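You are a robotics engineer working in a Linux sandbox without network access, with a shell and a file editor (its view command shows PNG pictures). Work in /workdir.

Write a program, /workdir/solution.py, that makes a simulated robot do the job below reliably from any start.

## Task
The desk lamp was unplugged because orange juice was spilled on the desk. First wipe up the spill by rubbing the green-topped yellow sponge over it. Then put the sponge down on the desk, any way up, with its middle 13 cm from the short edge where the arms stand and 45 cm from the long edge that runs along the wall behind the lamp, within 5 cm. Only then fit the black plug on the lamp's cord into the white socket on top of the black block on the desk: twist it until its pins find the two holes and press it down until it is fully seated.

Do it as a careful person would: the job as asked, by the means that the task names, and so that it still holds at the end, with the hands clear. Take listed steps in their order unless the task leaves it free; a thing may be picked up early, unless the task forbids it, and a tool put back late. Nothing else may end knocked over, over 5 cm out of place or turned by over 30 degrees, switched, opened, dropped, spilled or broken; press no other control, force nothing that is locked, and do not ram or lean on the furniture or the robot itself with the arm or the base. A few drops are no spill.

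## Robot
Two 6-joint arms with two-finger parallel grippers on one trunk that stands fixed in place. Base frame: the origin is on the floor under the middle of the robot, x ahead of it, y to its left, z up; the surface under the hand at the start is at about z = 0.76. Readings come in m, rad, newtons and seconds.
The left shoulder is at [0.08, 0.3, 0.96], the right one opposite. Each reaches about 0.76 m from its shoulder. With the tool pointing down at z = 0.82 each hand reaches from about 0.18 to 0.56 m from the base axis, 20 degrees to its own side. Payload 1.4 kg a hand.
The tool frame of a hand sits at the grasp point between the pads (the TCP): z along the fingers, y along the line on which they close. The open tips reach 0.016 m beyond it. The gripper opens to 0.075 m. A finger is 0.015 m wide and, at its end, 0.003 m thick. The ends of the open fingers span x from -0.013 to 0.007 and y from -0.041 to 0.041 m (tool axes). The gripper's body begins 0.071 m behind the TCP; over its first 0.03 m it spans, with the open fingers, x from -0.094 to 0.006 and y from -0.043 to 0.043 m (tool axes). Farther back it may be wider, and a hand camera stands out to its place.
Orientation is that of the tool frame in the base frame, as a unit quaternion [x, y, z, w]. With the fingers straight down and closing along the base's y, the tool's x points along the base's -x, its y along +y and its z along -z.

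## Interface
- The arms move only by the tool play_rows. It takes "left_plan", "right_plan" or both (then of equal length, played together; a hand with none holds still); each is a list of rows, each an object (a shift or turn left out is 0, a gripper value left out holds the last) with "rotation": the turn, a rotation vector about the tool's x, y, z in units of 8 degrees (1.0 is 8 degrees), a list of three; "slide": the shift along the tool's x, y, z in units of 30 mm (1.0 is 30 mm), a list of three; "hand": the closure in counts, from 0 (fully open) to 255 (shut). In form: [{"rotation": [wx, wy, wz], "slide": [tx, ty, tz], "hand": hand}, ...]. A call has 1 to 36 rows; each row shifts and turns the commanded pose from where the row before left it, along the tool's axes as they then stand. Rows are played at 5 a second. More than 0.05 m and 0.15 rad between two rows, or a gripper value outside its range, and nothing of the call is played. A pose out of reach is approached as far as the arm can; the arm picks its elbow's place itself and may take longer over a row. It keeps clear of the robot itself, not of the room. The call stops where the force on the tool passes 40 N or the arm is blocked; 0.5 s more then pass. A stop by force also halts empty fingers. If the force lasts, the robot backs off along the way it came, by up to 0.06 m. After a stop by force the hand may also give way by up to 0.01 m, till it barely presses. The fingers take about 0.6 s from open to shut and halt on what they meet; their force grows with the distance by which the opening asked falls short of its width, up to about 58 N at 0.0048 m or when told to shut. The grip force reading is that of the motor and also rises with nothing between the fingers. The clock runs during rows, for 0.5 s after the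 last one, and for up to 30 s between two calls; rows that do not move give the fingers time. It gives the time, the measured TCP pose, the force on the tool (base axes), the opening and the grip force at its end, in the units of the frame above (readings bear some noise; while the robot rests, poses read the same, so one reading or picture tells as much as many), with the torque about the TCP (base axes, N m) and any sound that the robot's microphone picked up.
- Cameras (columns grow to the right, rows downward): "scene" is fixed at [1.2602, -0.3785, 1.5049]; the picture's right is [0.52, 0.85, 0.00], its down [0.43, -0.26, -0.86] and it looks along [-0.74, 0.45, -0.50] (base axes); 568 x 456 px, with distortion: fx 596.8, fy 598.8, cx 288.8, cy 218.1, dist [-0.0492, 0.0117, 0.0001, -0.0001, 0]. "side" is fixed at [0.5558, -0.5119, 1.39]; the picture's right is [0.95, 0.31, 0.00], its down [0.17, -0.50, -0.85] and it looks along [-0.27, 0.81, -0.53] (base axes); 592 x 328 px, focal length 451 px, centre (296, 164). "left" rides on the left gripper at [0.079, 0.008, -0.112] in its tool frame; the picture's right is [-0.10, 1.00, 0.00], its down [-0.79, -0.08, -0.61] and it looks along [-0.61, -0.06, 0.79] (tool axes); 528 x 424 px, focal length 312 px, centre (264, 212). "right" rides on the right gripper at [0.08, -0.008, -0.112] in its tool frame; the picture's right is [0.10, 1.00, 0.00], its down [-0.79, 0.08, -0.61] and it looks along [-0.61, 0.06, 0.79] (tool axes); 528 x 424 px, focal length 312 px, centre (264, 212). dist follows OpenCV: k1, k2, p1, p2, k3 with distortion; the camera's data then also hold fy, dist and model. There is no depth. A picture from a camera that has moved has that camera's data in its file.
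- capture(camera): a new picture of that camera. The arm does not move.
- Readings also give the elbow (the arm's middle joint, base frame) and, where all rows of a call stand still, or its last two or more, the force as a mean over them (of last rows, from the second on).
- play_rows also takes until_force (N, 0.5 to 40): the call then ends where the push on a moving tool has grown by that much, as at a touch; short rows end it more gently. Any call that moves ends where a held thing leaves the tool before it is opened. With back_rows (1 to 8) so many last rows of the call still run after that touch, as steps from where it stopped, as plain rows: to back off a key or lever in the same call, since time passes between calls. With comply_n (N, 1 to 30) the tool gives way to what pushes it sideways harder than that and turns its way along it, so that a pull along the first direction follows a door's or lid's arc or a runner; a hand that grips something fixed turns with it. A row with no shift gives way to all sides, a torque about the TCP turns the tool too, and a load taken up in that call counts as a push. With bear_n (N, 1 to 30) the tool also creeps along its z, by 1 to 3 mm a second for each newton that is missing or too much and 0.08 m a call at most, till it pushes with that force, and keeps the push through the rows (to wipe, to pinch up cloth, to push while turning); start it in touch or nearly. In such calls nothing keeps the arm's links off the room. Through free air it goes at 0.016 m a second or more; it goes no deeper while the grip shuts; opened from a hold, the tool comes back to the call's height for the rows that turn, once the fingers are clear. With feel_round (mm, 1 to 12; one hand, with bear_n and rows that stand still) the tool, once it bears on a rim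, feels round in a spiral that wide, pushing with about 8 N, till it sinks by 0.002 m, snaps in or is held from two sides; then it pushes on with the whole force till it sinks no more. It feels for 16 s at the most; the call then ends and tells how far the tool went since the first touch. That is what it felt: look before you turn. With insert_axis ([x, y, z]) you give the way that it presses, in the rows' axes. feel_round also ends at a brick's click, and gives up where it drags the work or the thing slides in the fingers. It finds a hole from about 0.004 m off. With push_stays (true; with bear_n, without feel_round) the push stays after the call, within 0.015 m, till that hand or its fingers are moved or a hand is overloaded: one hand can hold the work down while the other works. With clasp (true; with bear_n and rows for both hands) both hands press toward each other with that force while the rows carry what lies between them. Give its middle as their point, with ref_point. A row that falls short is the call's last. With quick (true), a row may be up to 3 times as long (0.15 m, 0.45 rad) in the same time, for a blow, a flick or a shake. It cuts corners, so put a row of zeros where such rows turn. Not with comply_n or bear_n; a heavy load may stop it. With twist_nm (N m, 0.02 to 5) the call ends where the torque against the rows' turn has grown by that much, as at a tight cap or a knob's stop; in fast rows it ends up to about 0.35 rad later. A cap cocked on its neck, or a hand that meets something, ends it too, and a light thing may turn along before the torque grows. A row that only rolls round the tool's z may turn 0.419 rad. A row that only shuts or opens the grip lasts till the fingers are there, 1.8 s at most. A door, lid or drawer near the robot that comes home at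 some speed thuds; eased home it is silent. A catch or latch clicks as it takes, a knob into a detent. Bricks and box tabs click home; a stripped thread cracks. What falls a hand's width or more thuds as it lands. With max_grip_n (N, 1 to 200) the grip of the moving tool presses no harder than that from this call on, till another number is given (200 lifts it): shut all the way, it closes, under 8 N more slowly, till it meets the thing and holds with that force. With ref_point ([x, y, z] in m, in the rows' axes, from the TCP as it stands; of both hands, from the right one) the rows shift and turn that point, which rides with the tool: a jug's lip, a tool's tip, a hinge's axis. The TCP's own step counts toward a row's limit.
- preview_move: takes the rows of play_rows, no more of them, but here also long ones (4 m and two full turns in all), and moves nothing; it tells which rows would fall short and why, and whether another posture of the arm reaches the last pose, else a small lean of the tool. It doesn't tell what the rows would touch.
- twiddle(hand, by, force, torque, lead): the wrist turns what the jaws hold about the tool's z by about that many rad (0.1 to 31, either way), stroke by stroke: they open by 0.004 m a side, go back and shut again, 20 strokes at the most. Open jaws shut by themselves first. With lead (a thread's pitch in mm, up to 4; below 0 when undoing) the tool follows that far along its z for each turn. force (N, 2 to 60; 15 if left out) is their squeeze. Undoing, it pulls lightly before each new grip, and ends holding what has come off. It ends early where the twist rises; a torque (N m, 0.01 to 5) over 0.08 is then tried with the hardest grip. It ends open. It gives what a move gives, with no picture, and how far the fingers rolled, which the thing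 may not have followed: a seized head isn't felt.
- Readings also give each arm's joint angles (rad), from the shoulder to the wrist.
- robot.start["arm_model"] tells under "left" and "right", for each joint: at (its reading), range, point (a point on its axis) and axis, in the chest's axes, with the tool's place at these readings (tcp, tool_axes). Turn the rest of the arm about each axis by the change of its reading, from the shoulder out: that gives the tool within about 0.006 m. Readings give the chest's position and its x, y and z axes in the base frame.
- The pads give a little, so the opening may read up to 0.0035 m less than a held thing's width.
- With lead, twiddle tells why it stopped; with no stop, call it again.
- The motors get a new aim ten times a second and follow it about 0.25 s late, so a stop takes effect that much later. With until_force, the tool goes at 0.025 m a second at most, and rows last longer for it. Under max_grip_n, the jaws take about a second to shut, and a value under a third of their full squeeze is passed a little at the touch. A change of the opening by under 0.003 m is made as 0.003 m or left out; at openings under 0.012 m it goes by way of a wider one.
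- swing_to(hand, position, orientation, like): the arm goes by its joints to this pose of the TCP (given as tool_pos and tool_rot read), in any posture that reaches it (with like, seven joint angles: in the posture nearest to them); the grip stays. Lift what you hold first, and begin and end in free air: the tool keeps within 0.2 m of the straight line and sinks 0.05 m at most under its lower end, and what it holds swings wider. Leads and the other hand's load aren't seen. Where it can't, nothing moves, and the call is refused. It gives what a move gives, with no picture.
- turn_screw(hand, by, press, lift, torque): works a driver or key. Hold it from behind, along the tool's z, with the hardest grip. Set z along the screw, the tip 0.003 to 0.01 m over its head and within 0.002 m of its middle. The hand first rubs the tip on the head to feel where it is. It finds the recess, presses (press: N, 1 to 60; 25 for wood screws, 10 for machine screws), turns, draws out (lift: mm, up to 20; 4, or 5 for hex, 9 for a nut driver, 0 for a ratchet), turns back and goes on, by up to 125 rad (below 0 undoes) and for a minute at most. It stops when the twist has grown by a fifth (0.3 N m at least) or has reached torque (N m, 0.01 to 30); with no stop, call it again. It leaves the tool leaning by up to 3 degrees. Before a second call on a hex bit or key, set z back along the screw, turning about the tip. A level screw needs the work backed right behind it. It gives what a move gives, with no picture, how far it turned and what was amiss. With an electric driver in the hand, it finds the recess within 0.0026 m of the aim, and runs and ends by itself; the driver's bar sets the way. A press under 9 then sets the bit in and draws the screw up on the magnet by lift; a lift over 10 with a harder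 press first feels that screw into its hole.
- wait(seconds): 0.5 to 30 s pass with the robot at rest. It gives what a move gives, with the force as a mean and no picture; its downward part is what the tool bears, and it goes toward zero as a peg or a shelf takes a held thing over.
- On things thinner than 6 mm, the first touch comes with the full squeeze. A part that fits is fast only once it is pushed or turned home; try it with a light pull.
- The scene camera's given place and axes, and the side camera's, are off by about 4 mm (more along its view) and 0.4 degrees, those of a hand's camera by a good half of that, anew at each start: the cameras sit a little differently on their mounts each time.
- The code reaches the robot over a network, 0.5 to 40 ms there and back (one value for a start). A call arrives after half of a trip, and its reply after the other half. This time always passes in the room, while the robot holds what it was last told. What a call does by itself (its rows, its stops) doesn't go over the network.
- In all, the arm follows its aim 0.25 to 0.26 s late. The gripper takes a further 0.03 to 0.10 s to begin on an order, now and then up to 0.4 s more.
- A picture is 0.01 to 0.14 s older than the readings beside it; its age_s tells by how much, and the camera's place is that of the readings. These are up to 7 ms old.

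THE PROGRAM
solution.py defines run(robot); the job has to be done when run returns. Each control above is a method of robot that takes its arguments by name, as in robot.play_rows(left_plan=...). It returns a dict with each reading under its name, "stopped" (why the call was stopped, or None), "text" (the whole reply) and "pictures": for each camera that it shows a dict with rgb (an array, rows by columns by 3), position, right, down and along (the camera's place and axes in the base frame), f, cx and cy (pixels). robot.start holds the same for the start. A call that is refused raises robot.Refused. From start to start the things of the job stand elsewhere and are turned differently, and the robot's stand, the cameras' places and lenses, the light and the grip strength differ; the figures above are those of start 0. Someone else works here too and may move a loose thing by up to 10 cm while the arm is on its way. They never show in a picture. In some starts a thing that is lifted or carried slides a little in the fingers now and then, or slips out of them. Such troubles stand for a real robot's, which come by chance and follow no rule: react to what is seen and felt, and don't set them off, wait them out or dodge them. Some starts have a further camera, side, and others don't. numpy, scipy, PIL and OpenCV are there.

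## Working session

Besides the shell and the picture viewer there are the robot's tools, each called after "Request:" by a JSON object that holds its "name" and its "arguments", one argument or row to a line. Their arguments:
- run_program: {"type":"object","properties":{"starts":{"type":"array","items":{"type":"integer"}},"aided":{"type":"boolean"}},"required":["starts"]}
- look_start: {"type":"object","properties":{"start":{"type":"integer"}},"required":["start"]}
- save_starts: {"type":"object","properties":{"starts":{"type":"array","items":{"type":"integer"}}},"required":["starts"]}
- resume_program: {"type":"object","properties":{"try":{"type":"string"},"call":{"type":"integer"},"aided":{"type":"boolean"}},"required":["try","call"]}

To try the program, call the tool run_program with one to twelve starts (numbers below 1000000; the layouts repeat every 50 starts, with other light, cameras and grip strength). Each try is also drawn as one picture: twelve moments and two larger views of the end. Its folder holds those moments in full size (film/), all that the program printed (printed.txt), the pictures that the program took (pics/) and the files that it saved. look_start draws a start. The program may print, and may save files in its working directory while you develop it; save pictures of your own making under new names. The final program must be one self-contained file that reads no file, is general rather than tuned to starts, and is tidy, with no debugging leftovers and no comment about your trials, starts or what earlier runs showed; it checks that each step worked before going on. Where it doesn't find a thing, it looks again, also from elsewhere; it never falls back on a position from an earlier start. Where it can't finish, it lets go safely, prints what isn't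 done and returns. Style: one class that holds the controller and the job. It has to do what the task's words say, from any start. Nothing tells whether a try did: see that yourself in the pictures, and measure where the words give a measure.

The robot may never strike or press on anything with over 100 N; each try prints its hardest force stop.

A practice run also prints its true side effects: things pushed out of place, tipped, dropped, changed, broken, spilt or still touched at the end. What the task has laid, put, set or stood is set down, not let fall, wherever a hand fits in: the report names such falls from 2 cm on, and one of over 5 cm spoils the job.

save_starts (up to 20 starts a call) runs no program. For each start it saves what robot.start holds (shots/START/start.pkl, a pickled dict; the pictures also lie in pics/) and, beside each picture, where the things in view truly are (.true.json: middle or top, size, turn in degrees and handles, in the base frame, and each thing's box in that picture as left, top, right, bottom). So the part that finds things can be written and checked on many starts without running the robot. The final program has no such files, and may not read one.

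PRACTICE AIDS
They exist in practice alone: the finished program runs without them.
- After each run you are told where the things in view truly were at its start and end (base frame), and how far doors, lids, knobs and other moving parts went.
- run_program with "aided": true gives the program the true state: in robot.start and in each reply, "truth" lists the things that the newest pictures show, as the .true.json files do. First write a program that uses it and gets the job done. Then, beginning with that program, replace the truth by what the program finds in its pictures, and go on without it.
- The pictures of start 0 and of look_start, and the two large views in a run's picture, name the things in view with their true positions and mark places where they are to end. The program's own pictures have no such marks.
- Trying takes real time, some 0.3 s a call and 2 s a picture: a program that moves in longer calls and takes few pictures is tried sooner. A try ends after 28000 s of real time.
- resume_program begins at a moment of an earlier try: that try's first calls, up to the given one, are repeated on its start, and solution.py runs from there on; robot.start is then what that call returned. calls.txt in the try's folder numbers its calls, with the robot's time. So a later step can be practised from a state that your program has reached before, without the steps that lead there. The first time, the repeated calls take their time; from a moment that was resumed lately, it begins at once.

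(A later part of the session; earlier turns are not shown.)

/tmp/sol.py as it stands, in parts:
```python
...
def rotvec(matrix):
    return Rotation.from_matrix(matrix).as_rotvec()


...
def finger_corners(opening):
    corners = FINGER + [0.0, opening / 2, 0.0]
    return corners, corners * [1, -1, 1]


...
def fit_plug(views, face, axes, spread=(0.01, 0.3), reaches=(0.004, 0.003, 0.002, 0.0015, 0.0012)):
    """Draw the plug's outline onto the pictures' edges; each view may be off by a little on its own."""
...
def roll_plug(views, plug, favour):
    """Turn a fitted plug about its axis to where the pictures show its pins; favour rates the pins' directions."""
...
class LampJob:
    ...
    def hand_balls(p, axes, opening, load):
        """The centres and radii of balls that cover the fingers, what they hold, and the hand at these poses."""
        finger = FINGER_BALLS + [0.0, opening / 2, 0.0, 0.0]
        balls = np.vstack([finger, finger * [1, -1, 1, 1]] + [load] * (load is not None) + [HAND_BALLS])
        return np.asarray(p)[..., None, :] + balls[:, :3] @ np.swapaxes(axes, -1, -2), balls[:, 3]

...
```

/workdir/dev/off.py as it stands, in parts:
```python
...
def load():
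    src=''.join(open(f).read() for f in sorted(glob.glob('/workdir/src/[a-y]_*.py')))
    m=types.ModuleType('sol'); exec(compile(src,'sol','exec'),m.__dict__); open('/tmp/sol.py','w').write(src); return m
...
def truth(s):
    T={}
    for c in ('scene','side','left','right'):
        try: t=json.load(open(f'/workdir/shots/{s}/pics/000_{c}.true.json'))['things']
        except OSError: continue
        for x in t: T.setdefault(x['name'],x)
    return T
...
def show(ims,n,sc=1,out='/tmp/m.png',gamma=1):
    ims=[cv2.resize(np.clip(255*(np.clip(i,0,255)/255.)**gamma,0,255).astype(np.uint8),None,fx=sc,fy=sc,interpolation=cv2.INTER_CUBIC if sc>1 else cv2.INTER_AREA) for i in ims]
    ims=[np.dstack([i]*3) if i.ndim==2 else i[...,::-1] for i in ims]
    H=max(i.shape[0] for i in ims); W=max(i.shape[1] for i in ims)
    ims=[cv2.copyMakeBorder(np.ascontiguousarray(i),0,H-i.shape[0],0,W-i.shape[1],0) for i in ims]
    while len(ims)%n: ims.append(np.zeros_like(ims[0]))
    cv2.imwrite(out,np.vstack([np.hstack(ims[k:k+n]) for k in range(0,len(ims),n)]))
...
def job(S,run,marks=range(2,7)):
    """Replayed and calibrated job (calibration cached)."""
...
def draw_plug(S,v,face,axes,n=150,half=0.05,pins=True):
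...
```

Request:
{"name": "run_program", "arguments": {
  "starts": [39],
  "aided": true
}}

```text
start 39: the program ran to its end; ended at 57 s after 40 calls; force stops 0; side effects: sponge was laid on the spill, not wiped over it; picture: runs/025_start39/film.png
truly, at the start (base frame, m): sponge middle [0.319, 0.251, 0.776]; desk middle [1.135, -0.18, 0.38], turned 0.0 degrees; lamp plug middle [0.468, 0.261, 0.778], turned 0.0 degrees; desk socket middle [0.53, 0.38, 0.794], turned 0.0 degrees; magnifying glass middle [0.35, -0.26, 0.769], turned 12.0 degrees; ruler middle [0.45, -0.355, 0.761], turned 1.0 degrees; coin middle [0.43, -0.185, 0.761], turned 150.0 degrees; coin middle [0.5, -0.18, 0.761], turned 0.0 degrees; coin middle [0.465, -0.14, 0.761], turned 50.0 degrees; coin middle [0.515, -0.125, 0.761], turned 100.0 degrees; calculator middle [0.65, -0.22, 0.77], turned -8.0 degrees; highlighter middle [0.76, -0.27, 0.769], turned 75.0 degrees; lamp cord middle [0.63, 0.295, 0.77]
truly, at the end (base frame, m): sponge middle [0.319, 0.251, 0.776]; desk middle [1.135, -0.18, 0.38], turned 0.0 degrees; lamp plug middle [0.468, 0.261, 0.778], turned 0.0 degrees; desk socket middle [0.53, 0.38, 0.794], turned 0.0 degrees; magnifying glass middle [0.35, -0.26, 0.769], turned 12.0 degrees; ruler middle [0.45, -0.355, 0.761], turned 1.0 degrees; coin middle [0.43, -0.185, 0.761], turned 150.0 degrees; lamp cord middle [0.63, 0.295, 0.77]; coin middle [0.5, -0.18, 0.761], turned 0.0 degrees; coin middle [0.465, -0.14, 0.761], turned 50.0 degrees; eraser middle [0.65, 0.235, 0.766], turned 25.0 degrees; coin middle [0.515, -0.125, 0.761], turned 100.0 degrees; note checker middle [0.63, 0.07, 0.804], turned 0.0 degrees; calculator middle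 [0.65, -0.22, 0.77], turned -8.0 degrees; note checker switch middle [0.7, 0.086, 0.851], turned to -12.0 degrees (shut -12.0, open 12.0); desk lamp switch middle [0.83, 0.369, 0.785], turned to 12.0 degrees (shut -12.0, open 12.0)
truly, parts that move: note checker switch turns from -12 (shut) to 12 (open) degrees: -12 at the start, -12 to -12 on the way, -12 at the end; desk lamp switch turns from -12 (shut) to 12 (open) degrees: 12 at the start, 12 to 12 on the way, 12 at the end
  5.0  14.8 -16.5  -3.0  -1.7]
ramp 9 miss [1.7 0.3 3.1] tw [ 1.5 -2.2  2.1] lead [-0.7  1.4 10.9 -9.2 -2.8 -1.4]
ramp 8 miss [1.4 0.3 1.1] tw [ 0.2 -3.8  4.1] lead [-0.5 -0.3  2.6  3.3 -2.9 -4.0]
ramp 7 miss [ 0.6  0.1 -1.6] tw [-0.4  1.0  3.3] lead [-0.6 -4.6 -1.0  6.2 -2.5 -3.4]
ramp 6 miss [-1.1 -0.5 -4.2] tw [ 0.2 10.1  2.5] lead [-2.1 -7.1 -3.8  2.1 -4.3 -2.6]
ramp 5 miss [-1.5 -0.7 -6.5] tw [-1.9 12.6  3.2] lead [ -2.0 -10.9  -8.3   8.6  -3.4  -4.5]
ramp 4 miss [-1.6 -0.3 -7.6] tw [-0.8 16.9  3.3] lead [ -1.5 -14.3  -5.8   4.6  -4.4  -2.8]
ramp 3 miss [-1.4 -0.4 -7.2] tw [-2.5 17.3  2.5] lead [ -1.1 -14.7  -3.5   2.2  -2.3  -3.0]
ramp 2 miss [-1.4 -0.2 -8.1] tw [-0.8 16.9  3.3] lead [ -1.3 -15.6  -6.3   6.3  -4.3  -2.6]
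ramp 1 miss [-1.2 -0.1 -8.0] tw [-0.8 16.9  3.3] lead [ -1.1 -16.0  -5.3   5.6  -4.1  -2.5]
ramp 0 miss [-1.7 -0.5 -7.5] tw [-1.2 15.1  3.5] lead [ -1.8 -12.3  -9.1   8.0  -4.2  -3.8]
ramp -1 miss [-1.4 -0.6 -8.4] tw [-2.5 17.3  2.5] lead [ -1.6 -16.1  -7.1   7.3  -2.7  -3.5]
ramp -2 miss [-1.3 -0.4 -7.4] tw [-1.2 15.1  3.5] lead [ -1.7 -13.2  -7.3   7.1  -4.2  -3.7]
up15 miss [0.5 1.1 4.5] tw [ 0.7 -4.8 -2.5] lead [  3.3   6.4   9.1 -13.0   4.0   4.8]
up15 miss [0.4 2.3 2.8] tw [-0.4 -1.7 -3.0] lead [  7.2   1.4  10.3 -13.8   7.4   8.0]
up15 miss [-0.1  2.1  4.8] tw [ 0.2 -6.5 -2.3] lead [  6.7   9.1   6.5 -12.4   6.7   6.8]
up15 miss [0.5 1.2 5.1] tw [-0.7 -6.3 -4.8] lead [  4.8   7.1  10.0 -14.2   7.7   6.7]
up15 miss [1.3 1.3 3.4] tw [-1.1 -4.3 -3.3] lead [  4.5   1.1  11.2 -10.6   6.5   5.1]
upback miss [-2.2  1.2  0.8] tw [-2.1  2.5 -6.9] lead [  6.5   4.5  -0.2 -11.7  10.3   9.8]
upback miss [-0.5  0.9  2.2] tw [-2.1 -1.3 -3.9] lead [ 4.3  4.1  4.0 -9.5  7.3  5.0]
upback miss [-2.5  0.7 -0.2] tw [-2.3  5.3 -4.9] lead [  4.6   4.0  -2.4 -10.4   7.5   6.7]
upback miss [-3.9 -0.1 -0.1] tw [-4.4  7.7 -4.1] lead [  3.4   8.1  -6.3 -11.8   7.5   3.7]
upback miss [-3.9 -0.7 -1.8] tw [-3.7 10.3 -3.9] lead [ 1.2  4.7 -8.1 -8.5  5.1  2.6]
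dither miss [-0.2 -1.0 -1.4] tw [-5.0  1.4 -1.4] lead [-0.6 -2.6 -3.3  5.3  4.1 -3.1]
dither miss [ 1.7 -0.1  0.3] tw [ 1.6 -8.8  3.1] lead [-1.6 -0.1 -3.7 14.4 -3.5 -3.6]
dither miss [-0.2 -0.0 -2.5] tw [2.7 2.1 2.1] lead [-1.6 -3.2 -5.3  7.2 -4.7 -0.9]
dither miss [-1.0 -0.9 -2.2] tw [ 1.3  4.3 -3.2] lead [-2.2 -2.1 -4.1  1.0 -0.6  2.3]
dither miss [-0.6  0.4 -1.7] tw [0.9 2.5 1.3] lead [ 0.5 -1.8 -3.7  2.9 -1.5  0.3]
dither miss [0.9 0.9 0.3] tw [ 3.6 -4.7  1.4] lead [ 0.8 -0.1 -0.7  5.0 -2.5  1.8]
```

```bash
cd /workdir && cat > /tmp/t21.py <<'E'
import sys; sys.path.insert(0,'/workdir/dev')
from off import *
S=load()
d=job(S,'024_start39')
n,k=d.notes[0]; hold=S.Record(**k['hold']); print(k)
ims=[]
for v in d.views[n:]:
    p,a=v.tool; face=p+a@hold.face; axes=a@hold.axes
    ims.append(draw_plug(S,v,face,axes,400,0.06))
for v in d.views[n:]:
    p,a=v.tool; face=p+a@hold.face; axes=a@hold.axes
    fits=[S.fit_plug([v],face+dx*a[:,0]+dz*a[:,2],axes,(0.004,0.15)) for dx in (-.005,0,.005) for dz in (-.005,0,.005)]
    f=max(fits,key=lambda f:f.match); S.roll_plug([v],f,lambda pins:0.0*pins[:,0])
    print([round(float(x.match),2) for x in fits],(a.T@(f.face-face)*1000).round(1),np.degrees(S.rotvec(f.axes@axes.T))@a,f.swell,f.sure,'centre',(f.face+0.012*f.axes[:,2]).round(4),v.truth['lamp plug']['centre'],d.socket.round(4))
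    ims.append(draw_plug(S,v,f.face,f.axes,400,0.06))
show(ims,3)
E
python3 /tmp/t21.py
```

```text
{'hold': {'face': array([2.40885870e-02, 3.62324209e-19, 2.68909237e-02]), 'axes': array([[ 0.3213938 , -0.5566704 , -0.76604444],
       [-0.8660254 , -0.5       ,  0.        ],
       [-0.38302222,  0.66341395, -0.64278761]]), 'opening': 0.0238}, 'flip': np.int64(1)}
[0.2, 0.21, 0.56, 0.36, 0.56, 0.55, 0.57, 0.57, 0.35] [1.2 0.7 2.2] [-134.58455479   -1.06120122 -110.28169331] -0.0006542012491342465 0.2354250786217107 centre [0.5319 0.379  0.8477] [0.534, 0.376, 0.845] [0.53   0.3791 0.805 ]
[0.22, 0.22, 0.58, 0.41, 0.54, 0.57, 0.5, 0.54, 0.31] [-1.1  0.4  6.9] [-29.79325824   0.97948154 -23.60820687] -0.00010243047033103923 0.015555368483171073 centre [0.5337 0.3743 0.8392] [0.533, 0.375, 0.838] [0.53   0.3791 0.805 ]
[0.13, 0.38, 0.6, 0.43, 0.62, 0.62, 0.61, 0.62, 0.31] [-0.6  0.3  5. ] [-11.15385631   0.46579378  -8.48711964] -0.00017072036466300958 0.12606082455552725 centre [0.5364 0.3778 0.8369] [0.537, 0.377, 0.835] [0.53   0.3791 0.805 ]
```

View /tmp/m.png

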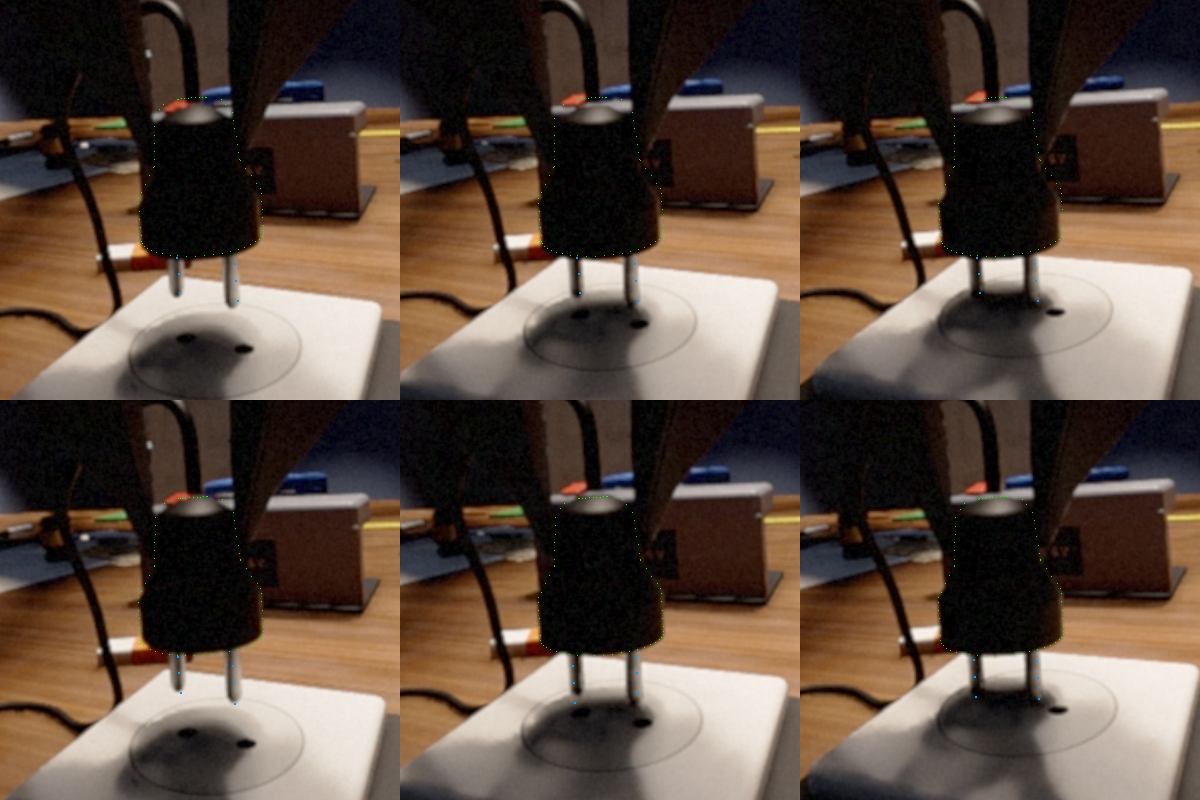

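```bash
cd /workdir && cat dev/e7.py dev/e8.py dev/e9.py | cut -c1-220; grep -l snap runs/*/printed.txt; tail -12 $(grep -l snap runs/*/printed.txt | tail -1) | cut -c1-230
```

```text
def run(robot):
    d=Dev(robot); D=np.radians; d.joint_error=D([0.69,0.42,-0.44,0.79,2.44,4.11])
    G=np.array([-0.002,0,0.004])
    def pick(az,ln):
        c=np.array(d.plug()['centre']); R=leaning(D(az),D(ln)); g=np.array([c[0],c[1],0.789])-R@G
        d.move(g-0.04*heading(D(az))+[0,0,0.1],R,opening=0.055)
        d.move(g-0.02*heading(D(az))+[0,0,0.003],R,within=0.002,step=0.01); d.cap()
        d.mv('in',g,R,within=0.002,step=0.01); d.cap()
        d.gr(0); d.cap()
        d.mv('lift',g+[0,0,0.065],R,step=0.015); d.cap()
    pick(-3,53)
    R=leaning(D(74),D(53)); g=np.array([0.58,0.33,0.846])-R@G
    d.mv('over',g,R,within=0.002); d.cap(); d.cap('side')
    if d.opening()<0.02: return
    for k in range(2):
        t=d.plug(); c=np.array(t['centre']); p,R=d.pose()
        R=rot(UP*-wrap(D(t['yaw']),np.pi))@R
        d.mv('servo',p+[0.58,0.33,0.840]-c,R,within=0.001); d.cap()
    for k in range(9):
        a=d.aim[d.side]; d.play([(a[0]-UP*0.002,a[1]),(a[0]-UP*0.004,a[1])]); d.show('down')
        if k%3==2: d.cap()
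    d.save()
def run(robot):
    d=Dev(robot); D=np.radians; d.joint_error=D([0.69,0.42,-0.44,0.79,2.44,4.11])
    d.plug=lambda *a: None
    R=leaning(D(70),D(70))
    d.mv('pre',[0.50,0.38,0.92],R,opening=0)
    d.mv('wall',[0.50,0.56,0.92],R,until_force=14); d.cap('scene')
    print(d.state['text'])
    d.mv('back',[0.50,0.38,0.95],R)
    d.mv('back',[0.40,0.25,0.95],leaning(D(90),D(70)))
    print(d.state['text']); print([k for k in d.state])
def run(robot):
    d=Dev(robot); D=np.radians; d.joint_error=D([0.69,0.42,-0.44,0.79,2.44,4.11])
    a=d.aim[d.side]; d.play(d.line(a,(a[0]+0.06*UP,a[1]),0.015),opening=0.05); d.show('up'); d.aim[d.side]=d.read_pose()
    R=leaning(D(72),D(55)); G=np.array([-0.002,0,0.004]); g=np.array([0.58,0.33,0.8105+0.034])-R@G
    d.mv('up',g,R,within=0.002,opening=0.05,step=0.01); d.cap()
    d.gr(0); d.cap()
    p0,R0=d.read_pose()
    for k in range(18):
        a=d.aim[d.side]; p,R=d.read_pose(); F=np.array(d.state['left_wrist_force']); T=np.array(d.state['left_ft_torque'])
        step=F*[1,1,0]*0.0004-UP*np.clip((30-F[2])*0.003,0,0.012)
        d.play(d.line(a,(a[0]+step,rot(0.8*rotvec(R0@R.T))@a[1]),0.005)); d.show('press')
        if d.state['stopped']: break
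    d.cap(); print(d.aim[d.side][0]-d.read_pose()[0], np.degrees(rotvec(d.aim[d.side][1]@R0.T)))
    d.play(d.line(d.aim[d.side],d.read_pose(),0.01)); d.show('unload')
    d.gr(0.05); d.cap()
    d.mv('back',g-0.04*heading(D(72))+0.01*UP,R); d.cap()
    d.save()
runs/019_start5/printed.txt
press t 79.5 p [0.5777 0.3273 0.8333] az 72 lean 57 F [-8.5, -6.2, 30.3] T [0.17, 0.26, 0.07] w 0.0241 60.1  plug [0.58, 0.33, 0.816] 180.0 1
press t 80.3 p [0.5775 0.3273 0.8333] az 72 lean 57 F [-9.9, -5.6, 27.9] T [0.48, 0.16, 0.04] w 0.0238 60.1  plug [0.58, 0.33, 0.816] 180.0 1
press t 81.2 p [0.5775 0.3273 0.8324] az 72 lean 57 F [-9.1, -7.2, 30.0] T [0.46, 0.15, 0.04] w 0.0241 60.0  plug [0.58, 0.33, 0.816] -180.0 1
press t 81.9 p [0.5771 0.3272 0.8328] az 72 lean 56 F [-7.3, -6.8, 29.7] T [0.71, 0.26, 0.09] w 0.0241 59.6  plug [0.58, 0.33, 0.816] 180.0 1
press t 82.7 p [0.5771 0.3271 0.8321] az 72 lean 56 F [-9.7, -4.7, 29.3] T [0.58, -0.07, 0.08] w 0.0241 60.3  plug [0.58, 0.33, 0.816] -180.0 1
press t 83.4 p [0.5765 0.327  0.8315] az 72 lean 56 F [-8.1, -4.4, 29.8] T [0.61, 0.15, 0.0] w 0.0241 60.1  plug [0.58, 0.33, 0.816] -180.0 1
press t 84.1 p [0.5759 0.3269 0.8317] az 72 lean 55 F [-6.2, -4.1, 28.5] T [0.84, 0.37, 0.03] w 0.0241 60.8  plug [0.58, 0.33, 0.816] -180.0 1
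press t 85.0 p [0.5758 0.3267 0.828 ] az 72 lean 55 F [-9.1, -3.2, 29.0] T [0.51, -0.04, -0.08] w 0.0241 59.3  plug [0.58, 0.33, 0.816] -180.0 1
[-0.03538277 -0.02016342 -0.12249404] [-16.02376964   8.16338646   1.92350178]
unload t 88.2 p [0.5768 0.3247 0.8401] az 72 lean 56 F [-3.1, 2.7, 0.0] T [0.19, 0.09, -0.22] w 0.0238 59.9  plug [0.58, 0.33, 0.816] -179.0 1
grip t 89.3 p [0.5746 0.3216 0.8368] az 72 lean 54 F [1.1, 0.2, 1.5] T [0.1, 0.01, 0.0] w 0.05 0.1  plug [0.58, 0.33, 0.816] 180.0 0
back t 90.3 p [0.5607 0.2841 0.8522] az 69 lean 51 F [-2.7, 1.4, -1.1] T [0.05, -0.08, 0.05] w 0.05 0.0  plug [0.58, 0.33, 0.816] 180.0 0
```

```bash
cd /workdir && head -16 runs/019_start5/printed.txt | cut -c1-200; python3 - <<'E'
import pickle,numpy as np
s,log=pickle.load(open('/workdir/runs/024_start5/log.pkl','rb'))
print(log[57][2]['text']); print(log[57][2].keys())
E
```

```text
up t 62.9 p [0.5711 0.3081 0.8197] az 72 lean 55 F [0.6, 1.0, -1.5] T [0.11, -0.06, -0.02] w 0.05 0.1  plug [0.58, 0.33, 0.821] 180.0 0
up t 65.7 p [0.5802 0.3252 0.8456] az 72 lean 55 F [7.3, -2.9, -0.5] T [-0.07, -0.01, -0.02] w 0.05 0.0  plug [0.58, 0.33, 0.821] 180.0 0
grip t 66.9 p [0.5783 0.3267 0.8463] az 72 lean 55 F [1.5, -0.8, 0.1] T [0.07, 0.05, -0.01] w 0.0238 60.5  plug [0.581, 0.33, 0.821] -180.0 1
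press t 68.0 p [0.5784 0.3271 0.8454] az 72 lean 55 F [2.7, -1.6, 2.8] T [-0.12, 0.06, 0.03] w 0.0238 59.8  plug [0.581, 0.33, 0.821] -180.0 1
press t 69.2 p [0.5782 0.3267 0.8449] az 72 lean 55 F [0.6, -2.0, 5.1] T [-0.18, 0.03, 0.05] w 0.0238 60.3  plug [0.581, 0.33, 0.821] 180.0 1
press t 70.3 p [0.5782 0.3264 0.8441] az 72 lean 57 F [0.1, -3.8, 7.7] T [-0.23, 0.13, 0.05] w 0.0238 60.2  plug [0.58, 0.33, 0.821] 180.0 1
press t 71.4 p [0.578  0.3264 0.8431] az 72 lean 57 F [-10.0, -0.1, 9.7] T [-0.12, 0.19, 0.07] w 0.0238 60.4  plug [0.58, 0.33, 0.821] 180.0 1
press t 72.5 p [0.578 0.326 0.842] az 72 lean 57 F [-3.7, -3.3, 13.3] T [-0.12, 0.32, 0.04] w 0.0238 60.1  plug [0.58, 0.33, 0.82] 180.0 1
press t 73.7 p [0.578  0.3266 0.8411] az 72 lean 57 F [-9.1, -2.7, 15.2] T [-0.07, 0.14, 0.02] w 0.0238 59.8  plug [0.581, 0.33, 0.82] 180.0 1
press t 75.0 p [0.5783 0.3268 0.84  ] az 72 lean 57 F [-2.5, -5.6, 18.5] T [-0.16, 0.19, 0.05] w 0.0241 60.0  plug [0.58, 0.33, 0.82] 180.0 1
press t 76.1 p [0.5782 0.3268 0.8392] az 72 lean 57 F [-11.8, -2.9, 19.8] T [-0.11, 0.05, -0.03] w 0.0238 60.2  plug [0.581, 0.33, 0.82] -180.0 1
press t 77.3 p [0.5781 0.3272 0.8363] az 72 lean 57 F [-7.4, -5.0, 23.5] T [0.09, 0.2, -0.07] w 0.0238 60.0  plug [0.58, 0.33, 0.817] 180.0 2
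press t 78.4 p [0.5779 0.3274 0.8341] az 72 lean 57 F [-7.5, -7.2, 25.4] T [0.2, 0.23, 0.07] w 0.0238 59.6   ['heard: snap'] plug [0.58, 0.33, 0.816] 180.0 1
press t 79.5 p [0.5777 0.3273 0.8333] az 72 lean 57 F [-8.5, -6.2, 30.3] T [0.17, 0.26, 0.07] w 0.0241 60.1  plug [0.58, 0.33, 0.816] 180.0 1
press t 80.3 p [0.5775 0.3273 0.8333] az 72 lean 57 F [-9.9, -5.6, 27.9] T [0.48, 0.16, 0.04] w 0.0238 60.1  plug [0.58, 0.33, 0.816] 180.0 1
press t 81.2 p [0.5775 0.3273 0.8324] az 72 lean 57 F [-9.1, -7.2, 30.0] T [0.46, 0.15, 0.04] w 0.0241 60.0  plug [0.58, 0.33, 0.816] -180.0 1
time: 60.1
left_tool_pos: [0.599, 0.1759, 0.8129]
left_tool_rot: [-0.383, 0.825, 0.187, 0.37]
left_wrist_force: [3.8, -2.0, 0.3]
left_mean force: [2.98, -2.05, -0.09]
left_ft_torque: [0.04, 0.01, 0.02]
left_grip_width: 0.0241
left_grip_force: 59.9
left_joint angles: [0.396, 1.084, 0.0, 0.958, 0.799, 2.386, 1.136]
left_elbow: [0.2941, 0.2021, 1.0841]
right_tool_pos: [0.2463, -0.2745, 1.0321]
right_tool_rot: [0.001, 1.0, -0.005, 0.004]
right_wrist_force: [4.0, 0.7, 1.6]
right_mean force: [2.49, 1.1, 1.79]
right_ft_torque: [-0.09, -0.03, -0.03]
right_grip_width: 0.0749
right_grip_force: 0.0
right_joint angles: [0.117, -0.14, 0.0, 1.745, 1.529, 1.581, 0.119]
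right_elbow: [0.0439, -0.3019, 1.2208]
left joints allow a turn about the tool's z of: [1.047, -0.873]
chest position: [-0.0001, 0.0002, 0.9601]
chest axes: [[1.0, 0.0, 0.0], [0.0, 1.0, 0.0], [0.0, 0.0, 1.0]]
dict_keys(['stopped', 'text', 'time', 'left_tool_pos', 'left_tool_rot', 'left_wrist_force', 'left_mean force', 'left_ft_torque', 'left_grip_width', 'left_grip_force', 'left_joint angles', 'left_elbow', 'right_tool_pos', 'right_tool_rot', 'right_wrist_force', 'right_mean force', 'right_ft_torque', 'right_grip_width', 'right_grip_force', 'right_joint angles', 'right_elbow', "left joints allow a turn about the tool's z of", 'chest position', 'chest axes', 'truth', 'pictures'])
```

```bash
cd /workdir && cat > /tmp/t22.py <<'E'
import sys; sys.path.insert(0,'/workdir/dev')
from off import *
np.set_printoptions(precision=4,suppress=True,linewidth=200)
S=load()
d=job(S,'024_start39')
n,k=d.notes[0]
for v in d.views[n-4:n]:
    p,a=v.tool; print(v.call,p,'z',a[:,2],'y',a[:,1],v.truth['lamp plug'])
    for c in S.finger_corners(v.opening): print('  ',(p+c@a.T)[:,2])
c,r=d.hand_balls(p,a,0.042,None); print(c[:,2]-r); print(c[16:25])
print(d.T['sponge'])
show([v.rgb[::-1,::-1] for v in d.views[n-4:n]],2,gamma=0.7)
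E
python3 /tmp/t22.py; ls runs/024_start39/film
```

```text
39 [0.4556 0.21   0.8103] z [ 0.2542  0.6244 -0.7385] y [0.9419 0.0134 0.3356] {'name': 'lamp plug', 'centre': [0.468, 0.261, 0.778], 'size': [0.036, 0.036, 0.059], 'yaw': 0.0, 'tilt': 90, 'foot_top_z': [0.757, 0.799]}
   [0.809  0.8032 0.8101 0.8042 0.8148 0.8189 0.8733 0.8581 0.8757]
   [0.795  0.7891 0.794  0.7881 0.8008 0.7967 0.8592 0.8286 0.8435]
44 [0.4622 0.225  0.7951] z [ 0.2583  0.627  -0.735 ] y [0.9415 0.007  0.3368] {'name': 'lamp plug', 'centre': [0.468, 0.261, 0.778], 'size': [0.036, 0.036, 0.059], 'yaw': 0.0, 'tilt': 90, 'foot_top_z': [0.757, 0.799]}
   [0.794  0.7881 0.795  0.7891 0.7991 0.8031 0.8579 0.8429 0.8604]
   [0.7799 0.774  0.7789 0.773  0.785  0.7809 0.8438 0.8133 0.8281]
52 [0.4695 0.2338 0.7887] z [ 0.2532  0.6231 -0.74  ] y [0.9403 0.0214 0.3397] {'name': 'lamp plug', 'centre': [0.468, 0.261, 0.778], 'size': [0.036, 0.036, 0.059], 'yaw': 0.0, 'tilt': 90, 'foot_top_z': [0.757, 0.799]}
   [0.7874 0.7816 0.7884 0.7826 0.7937 0.7978 0.8518 0.8367 0.8543]
   [0.7732 0.7674 0.7722 0.7664 0.7795 0.7755 0.8376 0.8068 0.8218]
60 [0.4691 0.2337 0.7887] z [ 0.2507  0.6235 -0.7405] y [0.94   0.0262 0.3403] {'name': 'lamp plug', 'centre': [0.468, 0.261, 0.778], 'size': [0.036, 0.036, 0.059], 'yaw': 0.0, 'tilt': 90, 'foot_top_z': [0.757, 0.799]}
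   [0.7874 0.7816 0.7885 0.7827 0.7939 0.798  0.8519 0.8367 0.8544]
   [0.7732 0.7674 0.7722 0.7664 0.7797 0.7756 0.8376 0.8069 0.8218]
[0.784  0.7961 0.8051 0.814  0.8265 0.7863 0.7882 0.79   0.7687 0.7791 0.7847 0.7915 0.8034 0.7699 0.7705 0.7716 0.7827 0.7922 0.8017 0.8001 0.8096 0.8191 0.8174 0.827  0.8365 0.8195 0.8441 0.8884
 0.8923 0.9025]
[[0.4371 0.1184 0.8037]
 [0.4635 0.1191 0.8132]
 [0.4898 0.1198 0.8227]
 [0.4302 0.1418 0.8211]
 [0.4565 0.1425 0.8306]
 [0.4828 0.1433 0.8401]
 [0.4232 0.1653 0.8384]
 [0.4496 0.166  0.848 ]
 [0.4759 0.1667 0.8575]]
{'name': 'sponge', 'centre': [0.319, 0.251, 0.776], 'corners': [[0.323, 0.305, 0.763], [0.271, 0.275, 0.777], [0.315, 0.197, 0.789], [0.367, 0.227, 0.777]], 'top_z': 0.792}
00_0s.png
01_5s.png
02_18s.png
03_26s.png
04_30s.png
05_36s.png
06_50s.png
07_56s.png
08_61s.png
09_67s.png
10_77s.png
11_77s.png
```

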